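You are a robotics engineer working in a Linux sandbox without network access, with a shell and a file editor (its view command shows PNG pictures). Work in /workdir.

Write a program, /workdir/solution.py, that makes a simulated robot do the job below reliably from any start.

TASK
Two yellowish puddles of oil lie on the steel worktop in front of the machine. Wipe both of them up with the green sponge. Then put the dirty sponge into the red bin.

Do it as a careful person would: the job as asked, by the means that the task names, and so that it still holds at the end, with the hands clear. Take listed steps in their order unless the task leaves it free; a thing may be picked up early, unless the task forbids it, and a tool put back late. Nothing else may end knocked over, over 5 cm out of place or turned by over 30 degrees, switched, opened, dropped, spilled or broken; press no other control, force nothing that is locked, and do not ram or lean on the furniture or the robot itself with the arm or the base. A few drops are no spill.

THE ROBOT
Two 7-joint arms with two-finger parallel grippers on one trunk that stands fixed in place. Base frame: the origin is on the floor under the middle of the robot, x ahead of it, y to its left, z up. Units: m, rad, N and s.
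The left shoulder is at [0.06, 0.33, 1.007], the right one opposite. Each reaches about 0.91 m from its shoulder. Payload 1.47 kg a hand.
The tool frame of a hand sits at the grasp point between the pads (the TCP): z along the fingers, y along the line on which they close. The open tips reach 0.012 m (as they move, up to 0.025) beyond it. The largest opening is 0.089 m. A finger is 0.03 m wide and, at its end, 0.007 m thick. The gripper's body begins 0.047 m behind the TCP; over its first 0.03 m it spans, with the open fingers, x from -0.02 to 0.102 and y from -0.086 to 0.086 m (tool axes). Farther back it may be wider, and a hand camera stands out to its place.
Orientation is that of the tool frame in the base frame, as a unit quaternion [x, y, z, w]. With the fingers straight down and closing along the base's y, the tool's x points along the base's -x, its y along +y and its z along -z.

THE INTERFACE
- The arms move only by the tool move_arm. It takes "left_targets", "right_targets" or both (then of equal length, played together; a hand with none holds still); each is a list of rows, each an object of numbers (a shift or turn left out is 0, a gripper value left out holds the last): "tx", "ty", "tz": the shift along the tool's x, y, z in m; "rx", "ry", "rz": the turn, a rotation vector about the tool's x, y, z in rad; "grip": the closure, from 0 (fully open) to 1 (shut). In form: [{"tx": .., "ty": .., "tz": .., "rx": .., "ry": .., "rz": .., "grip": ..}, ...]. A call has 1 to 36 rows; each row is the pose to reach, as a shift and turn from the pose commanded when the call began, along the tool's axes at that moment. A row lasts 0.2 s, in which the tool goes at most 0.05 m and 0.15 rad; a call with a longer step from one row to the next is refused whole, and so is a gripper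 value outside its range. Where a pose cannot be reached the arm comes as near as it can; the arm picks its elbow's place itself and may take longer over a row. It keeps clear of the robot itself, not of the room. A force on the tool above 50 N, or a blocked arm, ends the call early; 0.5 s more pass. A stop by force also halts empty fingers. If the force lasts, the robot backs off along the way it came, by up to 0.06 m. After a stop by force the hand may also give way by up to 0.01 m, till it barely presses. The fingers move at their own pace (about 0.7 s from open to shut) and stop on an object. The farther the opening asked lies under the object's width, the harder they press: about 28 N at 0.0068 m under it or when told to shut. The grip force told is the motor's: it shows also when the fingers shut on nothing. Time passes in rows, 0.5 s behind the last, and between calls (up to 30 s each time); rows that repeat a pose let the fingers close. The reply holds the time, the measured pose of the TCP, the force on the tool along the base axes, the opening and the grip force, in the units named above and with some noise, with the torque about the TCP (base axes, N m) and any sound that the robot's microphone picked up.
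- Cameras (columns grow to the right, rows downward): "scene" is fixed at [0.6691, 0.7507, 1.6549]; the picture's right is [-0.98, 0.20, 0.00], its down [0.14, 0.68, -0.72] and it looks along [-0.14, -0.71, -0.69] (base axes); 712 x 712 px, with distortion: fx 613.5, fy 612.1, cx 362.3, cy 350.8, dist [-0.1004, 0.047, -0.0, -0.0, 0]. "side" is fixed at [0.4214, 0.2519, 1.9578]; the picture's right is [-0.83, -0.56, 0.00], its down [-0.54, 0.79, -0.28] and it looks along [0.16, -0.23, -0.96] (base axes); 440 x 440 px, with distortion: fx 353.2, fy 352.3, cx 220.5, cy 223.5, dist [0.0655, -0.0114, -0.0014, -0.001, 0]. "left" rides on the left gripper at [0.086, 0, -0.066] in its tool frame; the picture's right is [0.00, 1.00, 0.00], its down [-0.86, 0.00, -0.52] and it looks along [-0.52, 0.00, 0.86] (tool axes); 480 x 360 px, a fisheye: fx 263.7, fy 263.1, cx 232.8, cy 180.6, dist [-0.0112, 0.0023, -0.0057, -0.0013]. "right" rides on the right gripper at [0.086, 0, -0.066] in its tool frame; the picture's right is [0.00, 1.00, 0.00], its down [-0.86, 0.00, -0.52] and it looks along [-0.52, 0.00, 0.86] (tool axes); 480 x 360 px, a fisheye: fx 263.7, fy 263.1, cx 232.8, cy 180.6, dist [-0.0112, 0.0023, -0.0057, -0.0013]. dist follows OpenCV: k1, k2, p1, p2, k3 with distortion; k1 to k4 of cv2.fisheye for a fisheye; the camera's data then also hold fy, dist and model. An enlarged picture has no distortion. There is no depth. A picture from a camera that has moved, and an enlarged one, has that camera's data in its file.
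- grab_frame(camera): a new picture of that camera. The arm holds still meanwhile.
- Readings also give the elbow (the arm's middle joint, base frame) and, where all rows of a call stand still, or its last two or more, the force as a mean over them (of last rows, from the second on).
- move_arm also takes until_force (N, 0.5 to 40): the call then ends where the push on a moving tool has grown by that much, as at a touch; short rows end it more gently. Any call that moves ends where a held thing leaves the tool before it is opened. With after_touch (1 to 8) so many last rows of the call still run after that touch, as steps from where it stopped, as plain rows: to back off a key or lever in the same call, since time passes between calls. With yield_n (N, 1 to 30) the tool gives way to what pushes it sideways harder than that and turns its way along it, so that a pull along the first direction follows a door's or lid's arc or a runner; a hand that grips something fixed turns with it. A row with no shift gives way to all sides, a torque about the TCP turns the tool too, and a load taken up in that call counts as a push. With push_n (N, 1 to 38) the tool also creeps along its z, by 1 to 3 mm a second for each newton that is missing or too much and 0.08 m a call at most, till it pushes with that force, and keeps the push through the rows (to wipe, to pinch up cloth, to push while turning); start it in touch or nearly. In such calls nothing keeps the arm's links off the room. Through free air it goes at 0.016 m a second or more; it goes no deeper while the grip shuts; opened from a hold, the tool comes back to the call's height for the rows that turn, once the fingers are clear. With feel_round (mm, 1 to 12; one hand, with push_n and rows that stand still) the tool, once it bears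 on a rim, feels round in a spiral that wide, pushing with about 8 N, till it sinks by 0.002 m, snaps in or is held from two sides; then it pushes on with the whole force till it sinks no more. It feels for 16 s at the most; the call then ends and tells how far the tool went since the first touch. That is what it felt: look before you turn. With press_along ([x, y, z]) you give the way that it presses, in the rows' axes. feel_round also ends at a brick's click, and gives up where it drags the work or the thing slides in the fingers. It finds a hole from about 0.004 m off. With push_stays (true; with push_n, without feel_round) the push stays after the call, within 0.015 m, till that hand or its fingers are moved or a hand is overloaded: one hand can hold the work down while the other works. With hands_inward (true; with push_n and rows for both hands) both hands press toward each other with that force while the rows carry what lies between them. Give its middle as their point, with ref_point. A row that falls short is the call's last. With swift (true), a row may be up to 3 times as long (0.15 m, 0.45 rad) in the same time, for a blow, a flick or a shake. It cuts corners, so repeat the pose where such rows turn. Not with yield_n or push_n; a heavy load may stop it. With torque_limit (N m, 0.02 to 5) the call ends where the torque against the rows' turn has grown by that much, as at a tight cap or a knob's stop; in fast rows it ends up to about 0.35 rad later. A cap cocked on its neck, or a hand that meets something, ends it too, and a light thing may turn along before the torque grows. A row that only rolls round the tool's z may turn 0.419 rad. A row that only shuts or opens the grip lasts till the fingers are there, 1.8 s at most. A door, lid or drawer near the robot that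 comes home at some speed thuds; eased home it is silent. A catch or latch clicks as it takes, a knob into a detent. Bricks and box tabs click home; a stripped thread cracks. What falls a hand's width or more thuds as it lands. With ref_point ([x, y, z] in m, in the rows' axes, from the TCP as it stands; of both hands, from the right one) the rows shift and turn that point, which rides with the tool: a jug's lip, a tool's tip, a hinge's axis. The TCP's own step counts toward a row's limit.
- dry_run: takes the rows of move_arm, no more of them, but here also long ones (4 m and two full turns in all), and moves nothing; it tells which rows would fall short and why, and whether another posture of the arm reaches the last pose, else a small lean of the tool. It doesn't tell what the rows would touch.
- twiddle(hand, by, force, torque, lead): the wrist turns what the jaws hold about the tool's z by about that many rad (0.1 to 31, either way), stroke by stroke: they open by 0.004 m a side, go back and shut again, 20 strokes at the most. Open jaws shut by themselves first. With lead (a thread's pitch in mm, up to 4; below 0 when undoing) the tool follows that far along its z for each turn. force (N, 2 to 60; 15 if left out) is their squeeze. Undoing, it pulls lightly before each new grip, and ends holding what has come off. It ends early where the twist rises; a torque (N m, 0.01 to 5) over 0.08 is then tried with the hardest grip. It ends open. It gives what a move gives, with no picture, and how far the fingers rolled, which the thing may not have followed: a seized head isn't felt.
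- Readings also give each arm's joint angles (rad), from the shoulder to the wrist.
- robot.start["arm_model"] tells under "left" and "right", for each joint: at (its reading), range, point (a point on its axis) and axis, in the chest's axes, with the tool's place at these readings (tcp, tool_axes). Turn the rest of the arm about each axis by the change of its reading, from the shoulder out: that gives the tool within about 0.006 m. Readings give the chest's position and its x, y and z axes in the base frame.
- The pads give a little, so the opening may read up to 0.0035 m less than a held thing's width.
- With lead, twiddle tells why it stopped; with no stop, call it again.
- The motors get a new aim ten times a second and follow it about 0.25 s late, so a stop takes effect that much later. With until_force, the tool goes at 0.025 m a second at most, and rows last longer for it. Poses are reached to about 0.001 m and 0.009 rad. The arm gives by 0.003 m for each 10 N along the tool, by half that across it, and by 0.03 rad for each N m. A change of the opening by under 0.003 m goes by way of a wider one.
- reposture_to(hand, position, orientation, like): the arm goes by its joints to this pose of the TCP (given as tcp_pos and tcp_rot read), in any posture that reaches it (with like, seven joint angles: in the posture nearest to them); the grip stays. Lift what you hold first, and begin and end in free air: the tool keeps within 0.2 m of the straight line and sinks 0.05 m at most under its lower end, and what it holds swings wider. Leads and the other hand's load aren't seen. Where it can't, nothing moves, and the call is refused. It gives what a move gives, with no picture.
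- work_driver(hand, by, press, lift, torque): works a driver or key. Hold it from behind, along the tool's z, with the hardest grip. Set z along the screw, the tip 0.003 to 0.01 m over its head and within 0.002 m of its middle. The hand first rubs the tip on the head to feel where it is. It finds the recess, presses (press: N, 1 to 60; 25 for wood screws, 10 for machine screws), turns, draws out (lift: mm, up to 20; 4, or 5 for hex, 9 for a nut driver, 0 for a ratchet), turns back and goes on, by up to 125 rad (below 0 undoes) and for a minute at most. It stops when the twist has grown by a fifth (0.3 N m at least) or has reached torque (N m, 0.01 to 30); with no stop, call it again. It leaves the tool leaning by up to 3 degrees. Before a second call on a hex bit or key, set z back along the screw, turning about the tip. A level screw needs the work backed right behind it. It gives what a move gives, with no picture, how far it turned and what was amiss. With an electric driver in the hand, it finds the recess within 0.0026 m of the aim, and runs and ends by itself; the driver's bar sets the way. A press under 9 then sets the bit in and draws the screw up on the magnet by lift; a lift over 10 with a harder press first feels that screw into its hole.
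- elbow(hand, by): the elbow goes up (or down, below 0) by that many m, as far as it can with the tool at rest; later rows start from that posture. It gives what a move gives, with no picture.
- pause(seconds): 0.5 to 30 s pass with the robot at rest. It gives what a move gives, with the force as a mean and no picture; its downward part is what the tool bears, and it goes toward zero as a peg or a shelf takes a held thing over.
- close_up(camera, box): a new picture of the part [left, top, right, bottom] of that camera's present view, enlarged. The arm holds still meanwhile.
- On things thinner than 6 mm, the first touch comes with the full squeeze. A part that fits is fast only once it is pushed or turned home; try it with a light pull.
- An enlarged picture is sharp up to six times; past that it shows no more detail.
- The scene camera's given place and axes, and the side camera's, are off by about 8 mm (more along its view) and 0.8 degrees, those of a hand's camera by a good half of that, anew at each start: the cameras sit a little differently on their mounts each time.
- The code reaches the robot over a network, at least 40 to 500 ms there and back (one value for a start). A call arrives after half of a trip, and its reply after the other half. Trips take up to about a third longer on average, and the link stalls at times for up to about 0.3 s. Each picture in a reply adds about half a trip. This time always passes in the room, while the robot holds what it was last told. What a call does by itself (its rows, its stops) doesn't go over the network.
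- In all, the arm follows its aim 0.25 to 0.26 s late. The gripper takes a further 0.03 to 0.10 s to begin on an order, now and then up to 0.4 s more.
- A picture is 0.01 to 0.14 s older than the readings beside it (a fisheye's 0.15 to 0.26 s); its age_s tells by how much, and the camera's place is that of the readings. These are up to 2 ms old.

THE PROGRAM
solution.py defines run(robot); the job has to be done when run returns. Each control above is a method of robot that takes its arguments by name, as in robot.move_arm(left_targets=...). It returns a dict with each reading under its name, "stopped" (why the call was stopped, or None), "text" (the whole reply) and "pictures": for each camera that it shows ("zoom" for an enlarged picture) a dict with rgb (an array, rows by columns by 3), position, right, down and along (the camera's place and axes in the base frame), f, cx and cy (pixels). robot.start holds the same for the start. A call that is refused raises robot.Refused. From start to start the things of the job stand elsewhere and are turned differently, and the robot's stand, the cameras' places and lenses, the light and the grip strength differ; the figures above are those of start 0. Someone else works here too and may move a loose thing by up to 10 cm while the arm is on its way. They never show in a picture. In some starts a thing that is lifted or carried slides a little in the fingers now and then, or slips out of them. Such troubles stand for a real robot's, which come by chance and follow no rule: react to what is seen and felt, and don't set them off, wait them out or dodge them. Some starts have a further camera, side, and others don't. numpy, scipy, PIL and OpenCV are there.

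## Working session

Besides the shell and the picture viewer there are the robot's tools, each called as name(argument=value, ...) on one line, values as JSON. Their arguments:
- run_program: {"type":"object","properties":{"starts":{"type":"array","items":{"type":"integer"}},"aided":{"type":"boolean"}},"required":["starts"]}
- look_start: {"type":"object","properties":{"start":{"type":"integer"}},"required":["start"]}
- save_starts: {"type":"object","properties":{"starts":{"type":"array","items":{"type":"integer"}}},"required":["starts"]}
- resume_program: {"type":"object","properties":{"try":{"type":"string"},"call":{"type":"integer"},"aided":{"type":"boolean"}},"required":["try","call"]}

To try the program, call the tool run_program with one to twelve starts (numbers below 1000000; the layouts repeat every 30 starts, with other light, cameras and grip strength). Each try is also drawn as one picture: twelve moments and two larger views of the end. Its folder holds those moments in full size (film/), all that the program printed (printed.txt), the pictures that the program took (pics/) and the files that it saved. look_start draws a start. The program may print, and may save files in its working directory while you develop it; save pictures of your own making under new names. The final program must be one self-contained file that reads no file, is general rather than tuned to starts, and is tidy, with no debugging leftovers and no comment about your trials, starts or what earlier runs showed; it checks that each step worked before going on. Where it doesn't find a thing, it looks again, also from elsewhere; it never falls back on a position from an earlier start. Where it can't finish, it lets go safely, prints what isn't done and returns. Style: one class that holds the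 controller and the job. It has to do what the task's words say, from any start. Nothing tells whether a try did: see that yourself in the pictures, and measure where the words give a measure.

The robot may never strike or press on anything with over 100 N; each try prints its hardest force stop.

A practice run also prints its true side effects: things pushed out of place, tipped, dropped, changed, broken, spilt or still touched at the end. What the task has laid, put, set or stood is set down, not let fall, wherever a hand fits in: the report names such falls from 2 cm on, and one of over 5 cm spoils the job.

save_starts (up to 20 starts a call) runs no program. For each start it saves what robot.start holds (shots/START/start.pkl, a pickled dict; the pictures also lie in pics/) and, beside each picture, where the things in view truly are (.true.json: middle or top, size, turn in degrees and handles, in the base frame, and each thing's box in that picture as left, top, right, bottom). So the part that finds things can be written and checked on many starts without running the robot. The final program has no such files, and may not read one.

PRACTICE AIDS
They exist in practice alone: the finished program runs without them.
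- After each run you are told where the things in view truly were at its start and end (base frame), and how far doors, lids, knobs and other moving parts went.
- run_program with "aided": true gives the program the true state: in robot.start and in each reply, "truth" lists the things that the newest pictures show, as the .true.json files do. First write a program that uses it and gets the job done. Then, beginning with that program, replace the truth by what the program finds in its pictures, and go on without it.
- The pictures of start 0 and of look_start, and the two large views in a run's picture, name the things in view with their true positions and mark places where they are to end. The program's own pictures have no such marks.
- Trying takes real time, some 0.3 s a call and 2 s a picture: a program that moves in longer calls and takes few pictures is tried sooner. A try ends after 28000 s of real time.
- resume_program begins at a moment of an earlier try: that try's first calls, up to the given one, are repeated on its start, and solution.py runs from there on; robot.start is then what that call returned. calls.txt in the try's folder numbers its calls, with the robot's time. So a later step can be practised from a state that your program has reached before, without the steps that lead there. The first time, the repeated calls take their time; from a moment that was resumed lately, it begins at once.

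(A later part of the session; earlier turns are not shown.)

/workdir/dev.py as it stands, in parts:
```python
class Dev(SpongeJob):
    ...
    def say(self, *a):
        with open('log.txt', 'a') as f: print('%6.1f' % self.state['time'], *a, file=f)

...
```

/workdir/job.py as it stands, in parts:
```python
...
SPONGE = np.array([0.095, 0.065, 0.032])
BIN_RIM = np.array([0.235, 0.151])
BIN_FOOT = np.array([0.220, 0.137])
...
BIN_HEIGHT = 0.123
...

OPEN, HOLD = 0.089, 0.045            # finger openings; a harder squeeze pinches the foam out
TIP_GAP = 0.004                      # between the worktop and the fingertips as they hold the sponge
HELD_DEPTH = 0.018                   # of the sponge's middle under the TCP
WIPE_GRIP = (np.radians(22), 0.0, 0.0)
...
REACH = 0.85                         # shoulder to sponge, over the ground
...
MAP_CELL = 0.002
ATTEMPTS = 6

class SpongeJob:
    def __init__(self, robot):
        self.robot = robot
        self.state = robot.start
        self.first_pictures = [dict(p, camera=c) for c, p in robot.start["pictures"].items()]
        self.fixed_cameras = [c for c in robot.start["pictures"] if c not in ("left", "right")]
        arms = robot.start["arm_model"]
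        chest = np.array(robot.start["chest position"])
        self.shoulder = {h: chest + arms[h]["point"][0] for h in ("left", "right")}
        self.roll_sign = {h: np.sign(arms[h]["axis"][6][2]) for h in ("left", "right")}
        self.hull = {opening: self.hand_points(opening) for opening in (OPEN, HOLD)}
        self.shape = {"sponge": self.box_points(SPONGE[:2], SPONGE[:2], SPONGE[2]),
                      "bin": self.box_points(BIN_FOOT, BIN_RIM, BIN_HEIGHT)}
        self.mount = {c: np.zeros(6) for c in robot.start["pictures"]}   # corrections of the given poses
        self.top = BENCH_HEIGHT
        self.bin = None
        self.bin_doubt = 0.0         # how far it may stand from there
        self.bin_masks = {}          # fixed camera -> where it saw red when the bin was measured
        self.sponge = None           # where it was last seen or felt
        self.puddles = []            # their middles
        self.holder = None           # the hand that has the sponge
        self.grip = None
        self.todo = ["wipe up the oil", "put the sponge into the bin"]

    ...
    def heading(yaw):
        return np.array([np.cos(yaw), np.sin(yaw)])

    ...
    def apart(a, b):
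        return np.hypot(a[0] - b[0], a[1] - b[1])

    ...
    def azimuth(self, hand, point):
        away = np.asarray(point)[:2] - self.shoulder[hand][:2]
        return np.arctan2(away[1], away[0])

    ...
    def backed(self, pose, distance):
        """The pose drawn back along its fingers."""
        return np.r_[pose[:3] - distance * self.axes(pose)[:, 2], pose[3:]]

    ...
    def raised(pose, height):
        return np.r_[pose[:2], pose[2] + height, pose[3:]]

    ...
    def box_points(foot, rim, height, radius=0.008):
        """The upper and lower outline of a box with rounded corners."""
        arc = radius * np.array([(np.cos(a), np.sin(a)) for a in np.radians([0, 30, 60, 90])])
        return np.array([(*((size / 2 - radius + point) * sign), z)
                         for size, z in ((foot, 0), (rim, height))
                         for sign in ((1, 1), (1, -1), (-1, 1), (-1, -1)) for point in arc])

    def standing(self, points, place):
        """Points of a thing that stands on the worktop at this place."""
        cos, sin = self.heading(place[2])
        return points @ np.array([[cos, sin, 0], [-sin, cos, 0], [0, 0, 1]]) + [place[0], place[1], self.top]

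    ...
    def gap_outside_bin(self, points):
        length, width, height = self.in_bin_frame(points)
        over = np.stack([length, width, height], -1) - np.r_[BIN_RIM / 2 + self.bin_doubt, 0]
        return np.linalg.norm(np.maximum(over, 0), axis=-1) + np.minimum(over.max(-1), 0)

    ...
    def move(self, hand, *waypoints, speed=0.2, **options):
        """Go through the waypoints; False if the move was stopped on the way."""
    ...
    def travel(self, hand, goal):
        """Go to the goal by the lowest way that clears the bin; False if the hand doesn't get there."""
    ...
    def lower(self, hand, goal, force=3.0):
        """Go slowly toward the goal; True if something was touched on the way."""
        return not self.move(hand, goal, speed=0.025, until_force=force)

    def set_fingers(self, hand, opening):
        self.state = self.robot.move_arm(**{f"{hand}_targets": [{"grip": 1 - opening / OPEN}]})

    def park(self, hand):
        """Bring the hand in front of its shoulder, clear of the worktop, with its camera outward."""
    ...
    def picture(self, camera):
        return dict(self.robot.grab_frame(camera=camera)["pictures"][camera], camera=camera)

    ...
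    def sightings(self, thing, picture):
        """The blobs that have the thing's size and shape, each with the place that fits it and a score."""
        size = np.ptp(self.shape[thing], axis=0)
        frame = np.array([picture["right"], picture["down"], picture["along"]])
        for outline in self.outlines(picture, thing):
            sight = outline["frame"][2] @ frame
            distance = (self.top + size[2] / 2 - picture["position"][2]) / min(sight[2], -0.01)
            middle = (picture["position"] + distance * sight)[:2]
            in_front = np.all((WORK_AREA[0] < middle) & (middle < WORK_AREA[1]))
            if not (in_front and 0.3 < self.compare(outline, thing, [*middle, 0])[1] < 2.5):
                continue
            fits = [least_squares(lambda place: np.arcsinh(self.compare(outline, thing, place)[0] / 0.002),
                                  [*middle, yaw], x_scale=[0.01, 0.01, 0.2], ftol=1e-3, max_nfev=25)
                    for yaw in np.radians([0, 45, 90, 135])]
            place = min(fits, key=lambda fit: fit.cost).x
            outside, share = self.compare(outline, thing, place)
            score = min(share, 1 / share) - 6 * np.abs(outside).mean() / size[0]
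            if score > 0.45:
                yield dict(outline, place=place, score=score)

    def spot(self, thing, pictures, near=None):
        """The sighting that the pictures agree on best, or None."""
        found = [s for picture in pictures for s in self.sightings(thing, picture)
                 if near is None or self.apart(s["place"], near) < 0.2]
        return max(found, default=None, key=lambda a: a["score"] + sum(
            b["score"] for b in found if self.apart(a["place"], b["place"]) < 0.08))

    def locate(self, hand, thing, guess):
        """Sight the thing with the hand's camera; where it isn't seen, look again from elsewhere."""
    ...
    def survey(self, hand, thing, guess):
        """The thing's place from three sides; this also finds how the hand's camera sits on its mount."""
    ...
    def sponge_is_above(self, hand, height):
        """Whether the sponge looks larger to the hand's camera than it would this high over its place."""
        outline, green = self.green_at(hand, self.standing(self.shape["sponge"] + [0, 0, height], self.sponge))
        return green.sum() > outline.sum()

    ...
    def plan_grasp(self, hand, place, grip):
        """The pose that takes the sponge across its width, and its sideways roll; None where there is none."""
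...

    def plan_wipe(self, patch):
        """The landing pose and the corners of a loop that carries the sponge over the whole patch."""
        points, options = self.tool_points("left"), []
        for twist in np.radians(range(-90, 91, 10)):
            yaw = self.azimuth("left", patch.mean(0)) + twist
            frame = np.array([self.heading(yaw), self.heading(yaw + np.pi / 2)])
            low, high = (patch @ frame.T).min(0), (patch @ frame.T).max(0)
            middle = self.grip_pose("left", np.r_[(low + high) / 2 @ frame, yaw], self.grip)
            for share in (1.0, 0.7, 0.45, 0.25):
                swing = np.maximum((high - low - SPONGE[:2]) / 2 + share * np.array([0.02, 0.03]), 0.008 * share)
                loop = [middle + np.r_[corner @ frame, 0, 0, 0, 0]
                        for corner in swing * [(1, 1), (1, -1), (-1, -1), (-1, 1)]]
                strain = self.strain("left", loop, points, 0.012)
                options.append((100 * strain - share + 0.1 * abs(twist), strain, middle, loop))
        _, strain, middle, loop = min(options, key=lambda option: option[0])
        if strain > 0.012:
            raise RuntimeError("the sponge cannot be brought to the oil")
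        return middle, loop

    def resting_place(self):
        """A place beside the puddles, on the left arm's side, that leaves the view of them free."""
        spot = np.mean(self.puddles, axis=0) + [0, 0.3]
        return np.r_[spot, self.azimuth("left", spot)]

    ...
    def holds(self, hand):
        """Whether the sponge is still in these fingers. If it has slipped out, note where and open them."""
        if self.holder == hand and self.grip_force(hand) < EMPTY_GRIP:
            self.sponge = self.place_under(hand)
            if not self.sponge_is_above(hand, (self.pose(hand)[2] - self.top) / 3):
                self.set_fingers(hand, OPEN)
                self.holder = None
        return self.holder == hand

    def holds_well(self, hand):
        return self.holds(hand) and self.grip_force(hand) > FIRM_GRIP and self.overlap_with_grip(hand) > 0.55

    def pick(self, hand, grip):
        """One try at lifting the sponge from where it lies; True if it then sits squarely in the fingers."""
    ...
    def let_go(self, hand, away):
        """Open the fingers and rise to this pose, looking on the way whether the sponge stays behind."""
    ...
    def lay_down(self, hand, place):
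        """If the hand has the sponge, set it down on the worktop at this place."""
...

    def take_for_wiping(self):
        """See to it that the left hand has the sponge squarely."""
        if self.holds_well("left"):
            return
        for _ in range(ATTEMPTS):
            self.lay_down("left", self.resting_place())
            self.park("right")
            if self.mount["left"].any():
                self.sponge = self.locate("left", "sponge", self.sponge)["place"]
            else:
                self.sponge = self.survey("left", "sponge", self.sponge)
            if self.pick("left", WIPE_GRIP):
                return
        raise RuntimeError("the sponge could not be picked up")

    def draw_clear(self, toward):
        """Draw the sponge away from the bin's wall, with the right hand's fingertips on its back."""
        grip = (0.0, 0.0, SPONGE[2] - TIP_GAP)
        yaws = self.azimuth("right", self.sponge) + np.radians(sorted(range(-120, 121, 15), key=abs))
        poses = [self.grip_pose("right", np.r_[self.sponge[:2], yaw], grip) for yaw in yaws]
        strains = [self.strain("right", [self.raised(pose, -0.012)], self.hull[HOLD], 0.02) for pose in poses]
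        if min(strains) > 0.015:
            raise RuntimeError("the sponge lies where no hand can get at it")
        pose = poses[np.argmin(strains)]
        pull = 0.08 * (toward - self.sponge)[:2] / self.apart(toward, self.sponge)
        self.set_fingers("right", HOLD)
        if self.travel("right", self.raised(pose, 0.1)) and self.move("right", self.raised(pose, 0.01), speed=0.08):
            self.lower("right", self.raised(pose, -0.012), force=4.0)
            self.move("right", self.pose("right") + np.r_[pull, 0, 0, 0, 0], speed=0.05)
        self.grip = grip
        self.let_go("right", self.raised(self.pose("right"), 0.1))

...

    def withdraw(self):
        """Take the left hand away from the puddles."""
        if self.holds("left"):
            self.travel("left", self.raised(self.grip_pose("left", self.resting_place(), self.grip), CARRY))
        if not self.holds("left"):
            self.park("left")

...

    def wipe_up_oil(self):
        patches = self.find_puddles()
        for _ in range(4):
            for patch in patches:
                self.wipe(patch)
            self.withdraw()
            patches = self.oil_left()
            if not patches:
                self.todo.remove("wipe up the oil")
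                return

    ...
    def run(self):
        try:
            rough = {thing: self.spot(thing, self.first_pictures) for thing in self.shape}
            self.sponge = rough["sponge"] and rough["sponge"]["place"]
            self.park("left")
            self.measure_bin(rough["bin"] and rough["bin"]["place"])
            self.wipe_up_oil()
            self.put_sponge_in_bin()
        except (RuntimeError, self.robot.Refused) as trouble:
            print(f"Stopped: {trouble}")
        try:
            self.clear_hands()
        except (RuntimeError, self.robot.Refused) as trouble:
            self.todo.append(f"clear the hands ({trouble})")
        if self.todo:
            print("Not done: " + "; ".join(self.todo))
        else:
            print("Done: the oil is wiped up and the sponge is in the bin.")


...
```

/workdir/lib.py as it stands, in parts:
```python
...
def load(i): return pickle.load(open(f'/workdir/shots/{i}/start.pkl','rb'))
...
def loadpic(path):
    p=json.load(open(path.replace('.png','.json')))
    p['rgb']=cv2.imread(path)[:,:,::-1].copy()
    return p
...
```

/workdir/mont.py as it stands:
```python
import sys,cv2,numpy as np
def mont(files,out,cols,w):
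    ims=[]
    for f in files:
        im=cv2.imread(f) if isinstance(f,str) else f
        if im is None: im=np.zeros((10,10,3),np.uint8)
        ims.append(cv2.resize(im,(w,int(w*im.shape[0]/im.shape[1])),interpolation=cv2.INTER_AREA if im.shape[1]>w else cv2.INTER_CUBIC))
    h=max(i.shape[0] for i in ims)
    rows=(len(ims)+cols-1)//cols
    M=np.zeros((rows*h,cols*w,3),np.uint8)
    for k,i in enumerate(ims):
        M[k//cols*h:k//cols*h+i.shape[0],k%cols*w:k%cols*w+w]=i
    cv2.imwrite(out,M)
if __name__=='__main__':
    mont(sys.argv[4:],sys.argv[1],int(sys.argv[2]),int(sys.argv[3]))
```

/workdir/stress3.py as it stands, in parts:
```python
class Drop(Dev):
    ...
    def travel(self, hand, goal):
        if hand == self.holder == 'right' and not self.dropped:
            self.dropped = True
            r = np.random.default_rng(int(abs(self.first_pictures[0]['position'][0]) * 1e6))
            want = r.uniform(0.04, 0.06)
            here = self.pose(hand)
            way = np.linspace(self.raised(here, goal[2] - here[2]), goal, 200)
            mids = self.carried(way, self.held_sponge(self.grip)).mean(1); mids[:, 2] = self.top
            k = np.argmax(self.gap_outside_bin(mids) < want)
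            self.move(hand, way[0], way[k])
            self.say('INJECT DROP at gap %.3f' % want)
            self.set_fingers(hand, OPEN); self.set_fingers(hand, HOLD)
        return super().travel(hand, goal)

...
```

View /workdir/runs/017_start20/film.png

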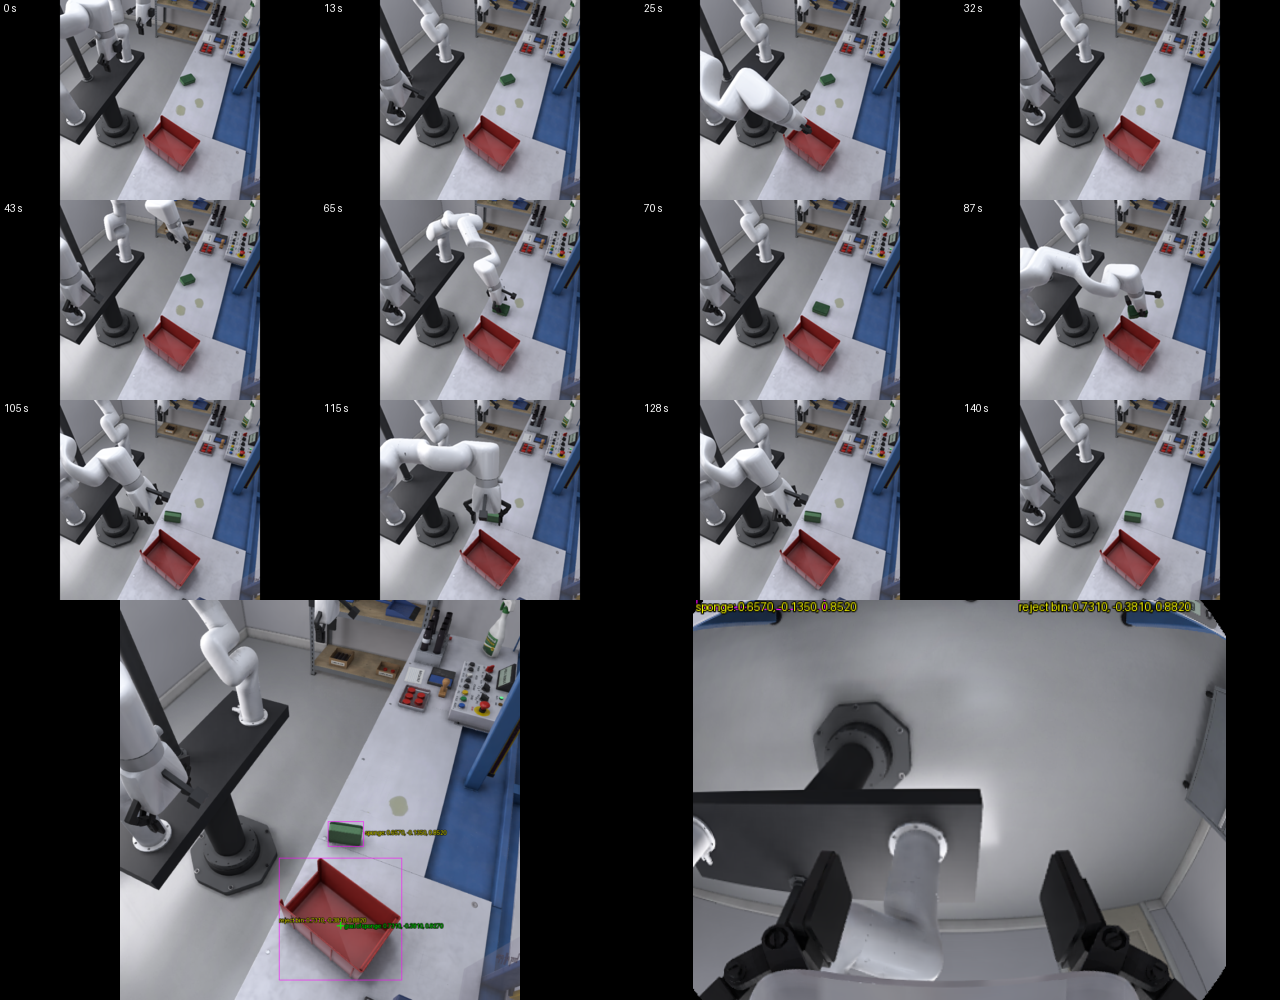

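```bash
cd /workdir && ls runs/017_start20/pics | grep png | tr '\n' ' '; python3 - <<'E'
import glob
from mont import mont
f=sorted(glob.glob('runs/017_start20/pics/*_right.png'))
print(len(f))
g=sorted(glob.glob('runs/017_start22/pics/*_right.png'));h=sorted(glob.glob('runs/017_start29/pics/*_right.png'))
mont(f[7:10]+f[-5:-2]+g[-5:-2]+h[-5:-2],'m1.png',3,480)
E
for s in 22 29; do grep -A40 INJECT runs/017_start$s/log.txt | grep -E "spot|INJ|bin moved" | cut -c1-160; done
```

```text
000_left.png 000_right.png 000_scene.png 000_side.png 007_scene.png 008_side.png 010_right.png 013_right.png 016_right.png 017_scene.png 018_side.png 020_right.png 024_left.png 027_left.png 030_left.png 032_left.png 039_left.png 046_left.png 048_left.png 051_scene.png 052_side.png 054_right.png 057_right.png 064_right.png 070_right.png 074_right.png 075_scene.png 076_side.png 078_scene.png 079_side.png 081_right.png 083_right.png 086_right.png 088_right.png 089_scene.png 090_side.png 092_right.png 093_scene.png 094_side.png 096_right.png 097_scene.png 098_side.png 100_right.png 102_right.png 104_right.png 107_right.png 20
 100.5 INJECT DROP at gap 0.043
 110.7 bin moved False ERR 0.3 0.5 mm 0.3 deg
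 115.7 spot sponge 25 None
 115.7 spot sponge 26 ([0.582, -0.317, -0.103], np.float64(0.46), 'ERR -14.8 -39.7 mm 2.7 deg')
 118.5 spot sponge 28 None
 120.2 spot sponge 29 None
 122.9 spot sponge 30 None
 127.2 spot sponge 31 None
  89.9 INJECT DROP at gap 0.046
  98.4 bin moved False ERR 1.2 1.0 mm 0.1 deg
 105.3 spot sponge 25 None
 105.3 spot sponge 26 ([0.755, -0.614, -0.041], np.float64(0.67), 'ERR 184.4 -562.6 mm -6.7 deg')
 108.8 spot sponge 28 None
 111.7 spot sponge 29 None
 114.3 spot sponge 30 None
 117.5 spot sponge 31 None
```

View /workdir/m1.png

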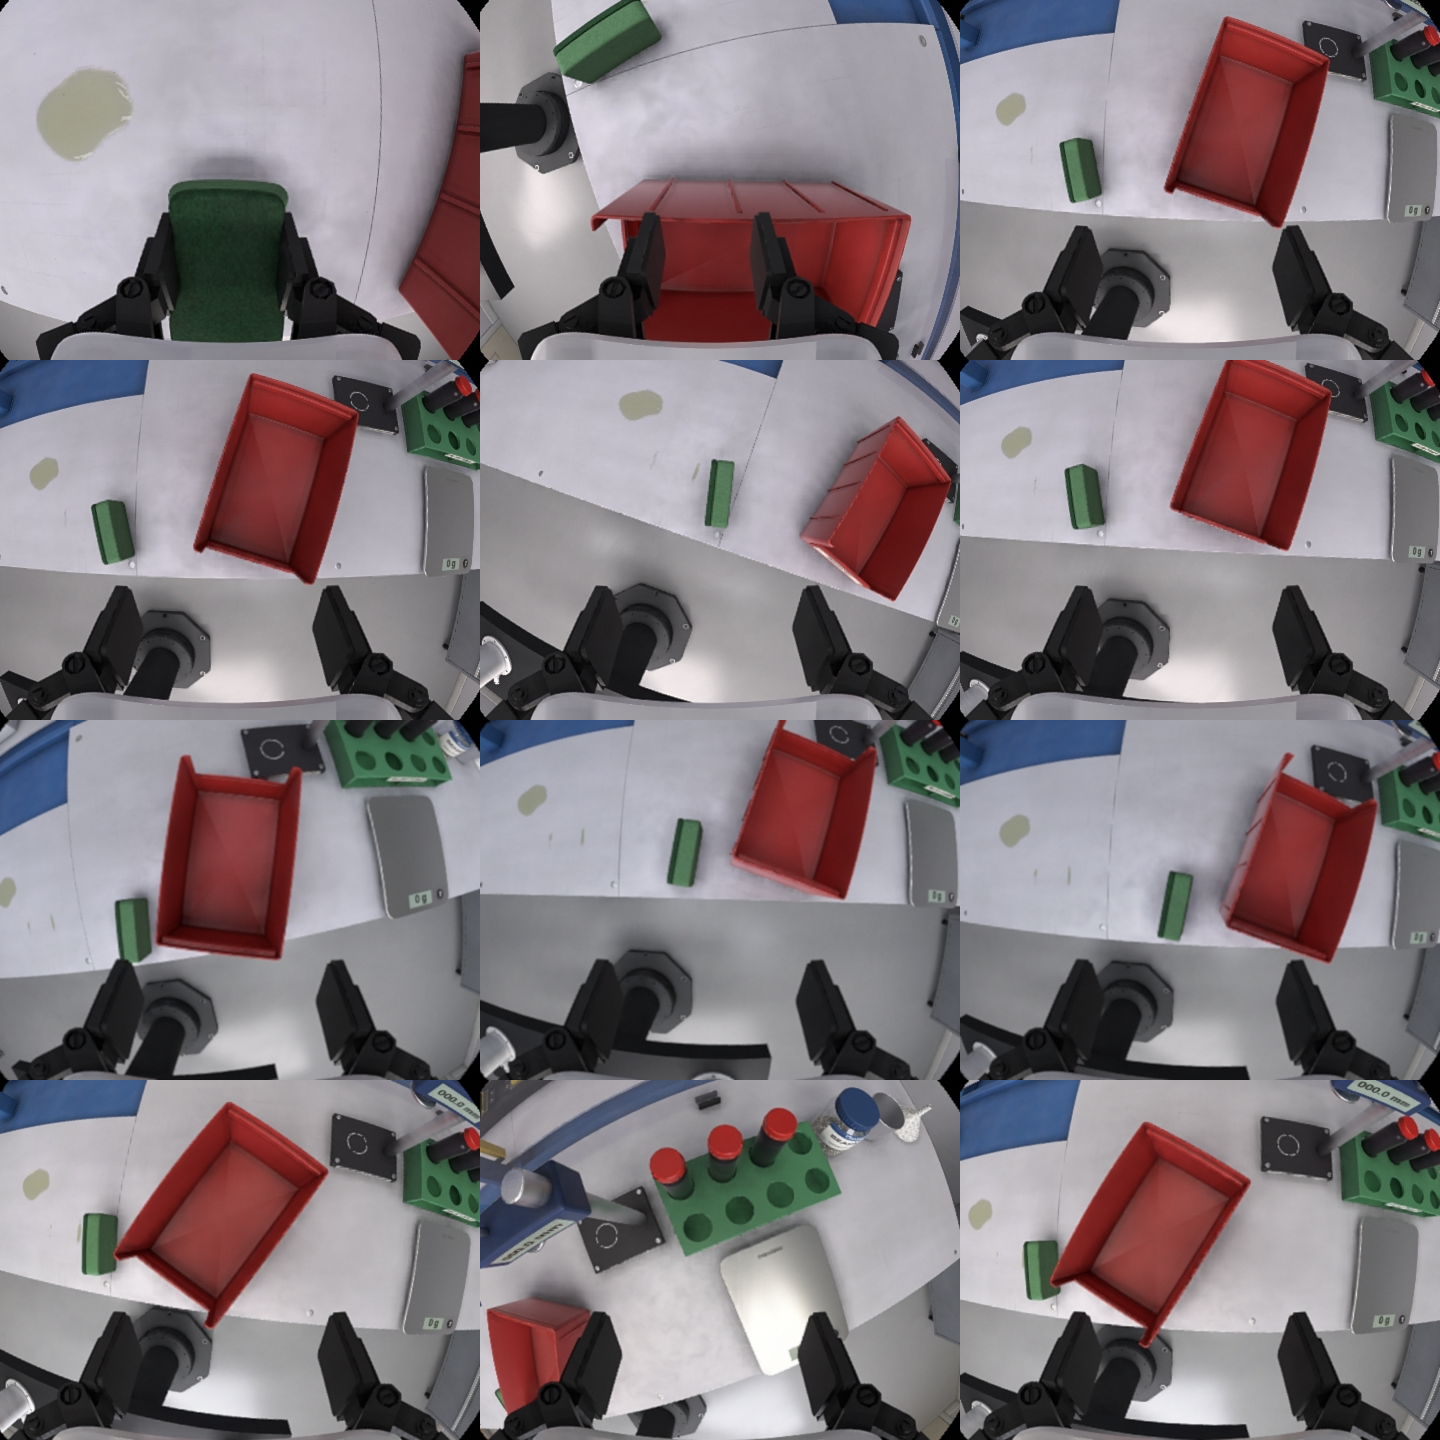

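```bash
cd /workdir && python3 - <<'E'
s=open('job.py').read()
def rep(a,b):
    global s
    assert s.count(a)==1,(s.count(a),a)
    s=s.replace(a,b)
rep('''OPEN, HOLD = 0.089, 0.045            # finger openings; a harder squeeze pinches the foam out
''','''OPEN, HOLD, SHUT = 0.089, 0.045, 0.008   # finger openings; a harder hold pinches the foam out
''')
rep("ATTEMPTS = 6","ATTEMPTS = 8")
rep('''                      "bin": self.box_points(BIN_FOOT, BIN_RIM, BIN_HEIGHT)}
''','''                      "sponge on edge": self.box_points(SPONGE[::2], SPONGE[::2], SPONGE[1]),
                      "bin": self.box_points(BIN_FOOT, BIN_RIM, BIN_HEIGHT)}
        self.stances = {"sponge": {"sponge"}, "bin": {"bin"}}            # the shapes that each thing may show
''')
rep("        self.grip = None\n","        self.grip = WIPE_GRIP\n")
rep("yield dict(outline, place=place, score=score)","yield dict(outline, stance=thing, place=place, score=score)")
rep('''        found = [s for picture in pictures for s in self.sightings(thing, picture)
''','''        found = [s for picture in pictures for stance in self.stances[thing] for s in self.sightings(stance, picture)
''')
rep('''                self.set_fingers(hand, OPEN)
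                self.holder = None
''','''                self.set_fingers(hand, OPEN)
                self.holder = None
                self.stances["sponge"].add("sponge on edge")
''')
rep("for thing in self.shape}","for thing in self.stances}")
old=s[s.index('    def take_for_wiping(self):'):s.index('    def withdraw(self):')]
new='''    def drag(self, hand, height, pull):
        """Set the fingertips on the sponge's back at this height and draw them along by the pull."""
        direction = self.azimuth(hand, self.sponge)
        options = []
        for twist in np.radians(range(-120, 121, 15)):
            for lean in (0.0, 0.2, 0.4):
                pose = np.r_[self.sponge[:2], self.top + height, direction + twist, lean * self.heading(direction)]
                pose = self.backed(pose, 0.025)
                way = [self.raised(pose, -0.012), self.raised(pose + np.r_[pull, 0, 0, 0, 0], 0.06)]
                strain = self.strain(hand, way, self.hull[HOLD], 0.02)
                options.append((100 * strain + lean + 0.05 * abs(twist), strain, pose))
        _, strain, pose = min(options, key=lambda option: option[0])
        if strain > 0.015:
            raise RuntimeError("the sponge lies where the hand cannot get at it")
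        self.set_fingers(hand, SHUT)
        if self.travel(hand, self.raised(pose, 0.1)) and self.move(hand, self.raised(pose, 0.015), speed=0.08):
            self.lower(hand, self.raised(pose, -0.012), force=4.0)
            self.move(hand, self.pose(hand) + np.r_[pull, 0, 0, 0, 0], speed=0.05)
        self.let_go(hand, self.raised(self.pose(hand), 0.06))

    def lies_ready(self, hand, grip):
        """Sight the sponge. If it stands on its edge or is hemmed in by the bin, free it and answer False."""
        seen = self.locate(hand, "sponge", self.sponge)
        self.sponge = seen["place"]
        free_side = np.mean(self.puddles, axis=0) + [0, 0.15] - self.sponge[:2]
        if seen["stance"] == "sponge on edge":
            across = self.heading(self.sponge[2] + np.pi / 2)
            self.drag(hand, SPONGE[1], np.copysign(0.06, across @ free_side) * across)
            return False
        gap = self.gap_outside_bin(self.standing(self.shape["sponge"], self.sponge)).min()
        if gap < 0.06 and not self.plan_grasp(hand, self.sponge, grip):
            self.drag(hand, SPONGE[2], 0.08 * free_side / np.linalg.norm(free_side))
            return False
        return True

    def take_for_wiping(self):
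        """See to it that the left hand has the sponge squarely."""
        if self.holds_well("left"):
            return
        for _ in range(ATTEMPTS):
            self.lay_down("left", self.resting_place())
            self.park("right")
            if not self.mount["left"].any():
                self.sponge = self.survey("left", "sponge", self.sponge)
            elif not self.lies_ready("left", WIPE_GRIP):
                continue
            if self.pick("left", WIPE_GRIP):
                return
        raise RuntimeError("the sponge could not be picked up")

    def take_for_bin(self, grip):
        """One try at taking the sponge with the right hand; where that hand can't get at it, the left fetches it."""
        if self.apart(self.sponge, self.shoulder["right"]) < REACH:
            if not self.lies_ready("right", grip):
                return False
            if self.plan_grasp("right", self.sponge, grip):
                return self.pick("right", grip)
        self.take_for_wiping()
        return False

'''
s=s.replace(old,new)
open('job.py','w').write(s)
E
cat > t_edge.py <<'E'
import glob,types,sys
from lib import *
import job
for d in ['017_start20','017_start22','017_start29','017_start28','017_start21','017_start13','017_start17','017_start26']:
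    n=int(d.split('start')[1]);J=job.SpongeJob(types.SimpleNamespace(start=load(n%30)))
    print('==',d)
    fs=sorted(glob.glob(f'runs/{d}/pics/*.png'))
    for f in fs[22:]:
        p=loadpic(f);p['camera']=f.split('_')[-1][:-4]
        for k in('position','right','down','along'): p[k]=np.array(p[k])
        if p['camera'] in('left','right') and p['position'][2]<1.2: continue
        if p['camera'] in('scene','side') and n not in (20,22,29): continue
        out=[(st[7:] or 'flat',s['place'].round(3).tolist(),round(float(s['score']),2)) for st in('sponge','sponge on edge') for s in J.sightings(st,p)]
        print(f[-13:-4],out)
E
python3 t_edge.py
```

```text
== 017_start20
074_right [('on edge', [0.657, -0.134, 0.237], 0.72)]
075_scene [('flat', [0.647, -0.122, 0.213], 0.52), ('on edge', [0.651, -0.139, 0.209], 0.77)]
/076_side [('on edge', [0.65, -0.128, 3.359], 0.78)]
078_scene [('flat', [0.647, -0.122, 3.355], 0.52), ('on edge', [0.651, -0.139, 0.208], 0.77)]
/079_side [('on edge', [0.65, -0.128, 0.224], 0.79)]
081_right [('on edge', [0.657, -0.134, 0.244], 0.72)]
083_right [('flat', [0.656, -0.122, 0.061], 0.56), ('on edge', [0.658, -0.135, 0.226], 0.71)]
086_right [('flat', [0.663, -0.125, 3.193], 0.54), ('on edge', [0.664, -0.138, 0.263], 0.71)]
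088_right [('flat', [0.65, -0.124, 3.375], 0.57), ('on edge', [0.654, -0.141, 3.408], 0.74)]
089_scene [('on edge', [0.65, -0.14, 3.378], 0.66)]
/090_side [('on edge', [0.65, -0.128, 0.217], 0.79)]
092_right [('flat', [0.656, -0.122, 3.199], 0.56), ('on edge', [0.658, -0.135, 3.376], 0.72)]
093_scene [('on edge', [0.65, -0.139, 0.217], 0.63)]
/094_side [('on edge', [0.65, -0.128, 0.224], 0.79)]
096_right [('on edge', [0.657, -0.133, 0.248], 0.72)]
097_scene [('flat', [0.647, -0.128, 0.415], 0.49), ('on edge', [0.651, -0.139, 0.208], 0.77)]
/098_side [('on edge', [0.65, -0.127, 0.221], 0.79)]
100_right [('on edge', [0.654, -0.13, 0.231], 0.76)]
102_right [('on edge', [0.656, -0.133, 0.231], 0.72)]
104_right [('on edge', [0.654, -0.127, 0.244], 0.66)]
107_right [('flat', [0.656, -0.119, 3.273], 0.68), ('on edge', [0.656, -0.136, 0.242], 0.72)]
== 017_start22
074_right [('on edge', [0.589, -0.276, 2.943], 0.65)]
075_scene [('flat', [0.583, -0.313, 0.004], 0.46), ('on edge', [0.584, -0.297, -0.006], 0.55)]
/076_side [('on edge', [0.598, -0.268, 2.98], 0.54)]
078_right [('on edge', [0.589, -0.277, -0.17], 0.68)]
079_scene [('flat', [0.582, -0.317, -0.103], 0.46), ('on edge', [0.584, -0.298, 0.01], 0.54)]
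/080_side [('on edge', [0.599, -0.268, -0.163], 0.53)]
082_right [('on edge', [0.588, -0.276, -0.136], 0.7)]
084_right [('on edge', [0.59, -0.276, -0.144], 0.77)]
087_right []
089_right [('on edge', [0.588, -0.276, 2.943], 0.64)]
== 017_start29
073_right [('flat', [0.569, -0.033, 0.065], 0.46), ('on edge', [0.571, -0.051, 0.067], 0.75)]
074_scene [('on edge', [0.572, -0.042, 0.104], 0.86)]
/075_side [('flat', [0.756, -0.614, -0.052], 0.66), ('on edge', [0.564, -0.07, 3.216], 0.64), ('on edge', [0.757, -0.597, 3.147], 0.68)]
077_right [('flat', [0.57, -0.046, 0.093], 0.49), ('on edge', [0.571, -0.051, 0.094], 0.76)]
078_scene [('on edge', [0.572, -0.042, 0.103], 0.86)]
/079_side [('flat', [0.755, -0.614, -0.041], 0.67), ('on edge', [0.564, -0.069, 0.074], 0.66), ('on edge', [0.756, -0.597, 0.009], 0.69)]
081_right []
084_right [('flat', [0.569, -0.044, 0.097], 0.6), ('on edge', [0.571, -0.052, 3.243], 0.73)]
086_right [('flat', [0.762, -0.586, 3.084], 0.47), ('on edge', [0.572, -0.047, 0.077], 0.74)]
088_right [('flat', [0.569, -0.034, 0.084], 0.63), ('on edge', [0.573, -0.056, 0.018], 0.55)]
== 017_start28
073_right []
077_right []
081_right [('flat', [0.663, -0.188, -0.076], 0.77)]
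097_right [('flat', [0.662, -0.112, 3.063], 0.64), ('on edge', [0.662, -0.126, 3.046], 0.73)]
101_right [('flat', [0.665, -0.111, -0.08], 0.75)]
123_right [('flat', [0.67, -0.367, 2.944], 0.75)]
== 017_start21
073_right [('flat', [0.681, -0.04, 3.15], 0.64), ('on edge', [0.804, -0.631, 0.066], 0.74), ('on edge', [0.681, -0.042, 0.071], 0.79)]
077_right [('flat', [0.681, -0.04, 3.147], 0.64), ('on edge', [0.805, -0.632, 0.019], 0.66), ('on edge', [0.681, -0.042, 3.223], 0.78)]
079_right [('flat', [0.681, -0.04, 3.16], 0.86)]
094_right [('flat', [0.681, 0.015, 0.025], 0.77), ('on edge', [0.805, -0.632, 0.045], 0.75), ('on edge', [0.68, 0.004, 0.114], 0.79)]
098_right [('flat', [0.681, 0.012, 0.017], 0.84)]
120_right [('flat', [0.774, -0.196, 0.031], 0.77), ('on edge', [0.804, -0.633, 3.21], 0.75)]
== 017_start13
074_right [('flat', [0.631, -0.017, 0.36], 0.57), ('on edge', [0.635, -0.018, 0.338], 0.67)]
078_right [('flat', [0.632, -0.017, 0.352], 0.56), ('on edge', [0.635, -0.018, 0.342], 0.67)]
080_right [('flat', [0.754, -0.592, 3.093], 0.52), ('flat', [0.629, -0.014, 0.348], 0.68)]
096_right [('flat', [0.63, 0.064, 0.361], 0.62), ('on edge', [0.635, 0.051, 0.355], 0.74)]
100_right [('flat', [0.627, 0.063, 0.368], 0.68)]
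122_right [('flat', [0.717, -0.166, 1.038], 0.67)]
== 017_start17
075_right []
079_right []
083_right [('flat', [0.762, -0.583, 3.119], 0.67), ('flat', [0.584, -0.089, 3.266], 0.74), ('on edge', [0.761, -0.566, 0.021], 0.48)]
099_right [('flat', [0.588, -0.014, 3.2], 0.66), ('on edge', [0.588, -0.027, 3.24], 0.74)]
103_right [('flat', [0.589, -0.012, 3.256], 0.74)]
126_right [('flat', [0.573, -0.258, 0.321], 0.69)]
== 017_start26
074_right [('flat', [0.68, 0.006, 0.001], 0.89)]
093_right [('flat', [0.794, -0.167, -0.093], 0.73), ('on edge', [0.795, -0.174, 0.138], 0.54)]
097_right [('flat', [0.796, -0.168, 3.028], 0.76), ('on edge', [0.796, -0.174, 0.133], 0.53)]
099_right [('flat', [0.865, -0.634, -0.007], 0.6), ('flat', [0.795, -0.166, -0.11], 0.87), ('on edge', [0.862, -0.617, 0.016], 0.75)]
122_right [('flat', [0.897, -0.283, -0.17], 0.56)]
```

```bash
cd /workdir && python3 - <<'E'
s=open('job.py').read()
def rep(a,b):
    global s
    assert s.count(a)==1,(s.count(a),a)
    s=s.replace(a,b)
rep('''        self.stances = {"sponge": {"sponge"}, "bin": {"bin"}}            # the shapes that each thing may show
''','')
rep('''        self.puddles = []            # their middles
''','''        self.tumbled = False         # whether it fell and may not lie flat
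        self.puddles = []            # their middles
''')
rep("yield dict(outline, stance=thing, place=place, score=score)","yield dict(outline, place=place, score=score)")
rep('''        found = [s for picture in pictures for stance in self.stances[thing] for s in self.sightings(stance, picture)
''','''        shapes = [thing] + ["sponge on edge"] * (thing == "sponge" and self.tumbled)
        found = [s for picture in pictures for shape in shapes for s in self.sightings(shape, picture)
''')
rep('''            if not self.sponge_is_above(hand, (self.pose(hand)[2] - self.top) / 3):
                self.set_fingers(hand, OPEN)
                self.holder = None
                self.stances["sponge"].add("sponge on edge")
''','''            height = self.pose(hand)[2] - self.top
            if not self.sponge_is_above(hand, height / 3):
                self.set_fingers(hand, OPEN)
                self.holder, self.tumbled = None, height > SPONGE[0]
''')
rep("for thing in self.stances}",'for thing in ("sponge", "bin")}')
old=s[s.index('    def drag(self, hand, height, pull):'):s.index('    def take_for_wiping(self):')]
new='''    def nudge(self, hand):
        """Feel for the sponge's back with shut fingers; tip it over if it stands, else draw it to the free side."""
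        free_side = np.mean(self.puddles, axis=0) + [0, 0.15] - self.sponge[:2]
        pull = 0.08 * free_side / np.linalg.norm(free_side)
        pose = self.plan_nudge(hand, pull)
        self.set_fingers(hand, SHUT)
        if self.travel(hand, self.raised(pose, 0.08)) and self.lower(hand, self.raised(pose, -0.015), force=4.0):
            self.tumbled = self.pose(hand)[2] > pose[2] + 0.012
            if self.tumbled:
                across = self.heading(self.sponge[2] + np.pi / 2)
                pull = np.copysign(0.06, across @ free_side) * across
            self.move(hand, self.pose(hand) + np.r_[pull, 0, 0, 0, 0], speed=0.05)
        self.let_go(hand, self.raised(self.pose(hand), 0.06))

    def lies_ready(self, hand, grip):
        """Sight the sponge. If it may not lie flat, or the bin hems it in, nudge it and answer False."""
        self.sponge = self.locate(hand, "sponge", self.sponge)["place"]
        by_bin = self.gap_outside_bin(self.standing(self.shape["sponge"], self.sponge)).min() < 0.06
        if self.tumbled or (by_bin and not self.plan_grasp(hand, self.sponge, grip)):
            self.nudge(hand)
            return False
        return True

'''
s=s.replace(old,new)
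rep('''    def plan_wipe(self, patch):
''','''    def plan_nudge(self, hand, pull):
        """The pose with the shut fingertips on the back of the flat sponge, from which they can draw it along."""
        direction = self.azimuth(hand, self.sponge)
        options = []
        for twist in np.radians(range(-120, 121, 15)):
            for lean in (0.0, 0.2, 0.4):
                tips = np.r_[self.sponge[:2], self.top + SPONGE[2], direction + twist, lean * self.heading(direction)]
                pose = self.backed(tips, 0.025)
                way = [self.raised(pose, -0.015), self.raised(pose, 0.08), pose + np.r_[pull, 0.06, 0, 0, 0]]
                strain = self.strain(hand, way, self.hull[HOLD], 0.02)
                options.append((100 * strain + lean + 0.05 * abs(twist), strain, pose))
        _, strain, pose = min(options, key=lambda option: option[0])
        if strain > 0.015:
            raise RuntimeError("the sponge lies where the hand cannot get at it")
        return pose

    def plan_wipe(self, patch):
''')
open('job.py','w').write(s)
t=open('stress3.py').read()
old=t[t.index('    def draw_clear'):t.index('    def wipe_up_oil')]
t=t.replace(old,'''    def nudge(self, hand):
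        self.say('NUDGE', self.sponge.round(3), 'true', self.true.get('sponge').round(3))
        super().nudge(hand)
        self.picture('right'); self.say('NUDGED', self.tumbled, self.sponge.round(3), 'true', self.true.get('sponge').round(3))

''')
t=t.replace("want = r.uniform(0.04, 0.06)","want = r.uniform(0.04, 0.06) if r.uniform() < .6 else r.uniform(0.0, 0.04)")
open('stress3.py','w').write(t)
E
awk 'length>120' job.py; cat job.py dev.py stress3.py > solution.py; python3 -m py_compile solution.py
```

```text
(no output)
```

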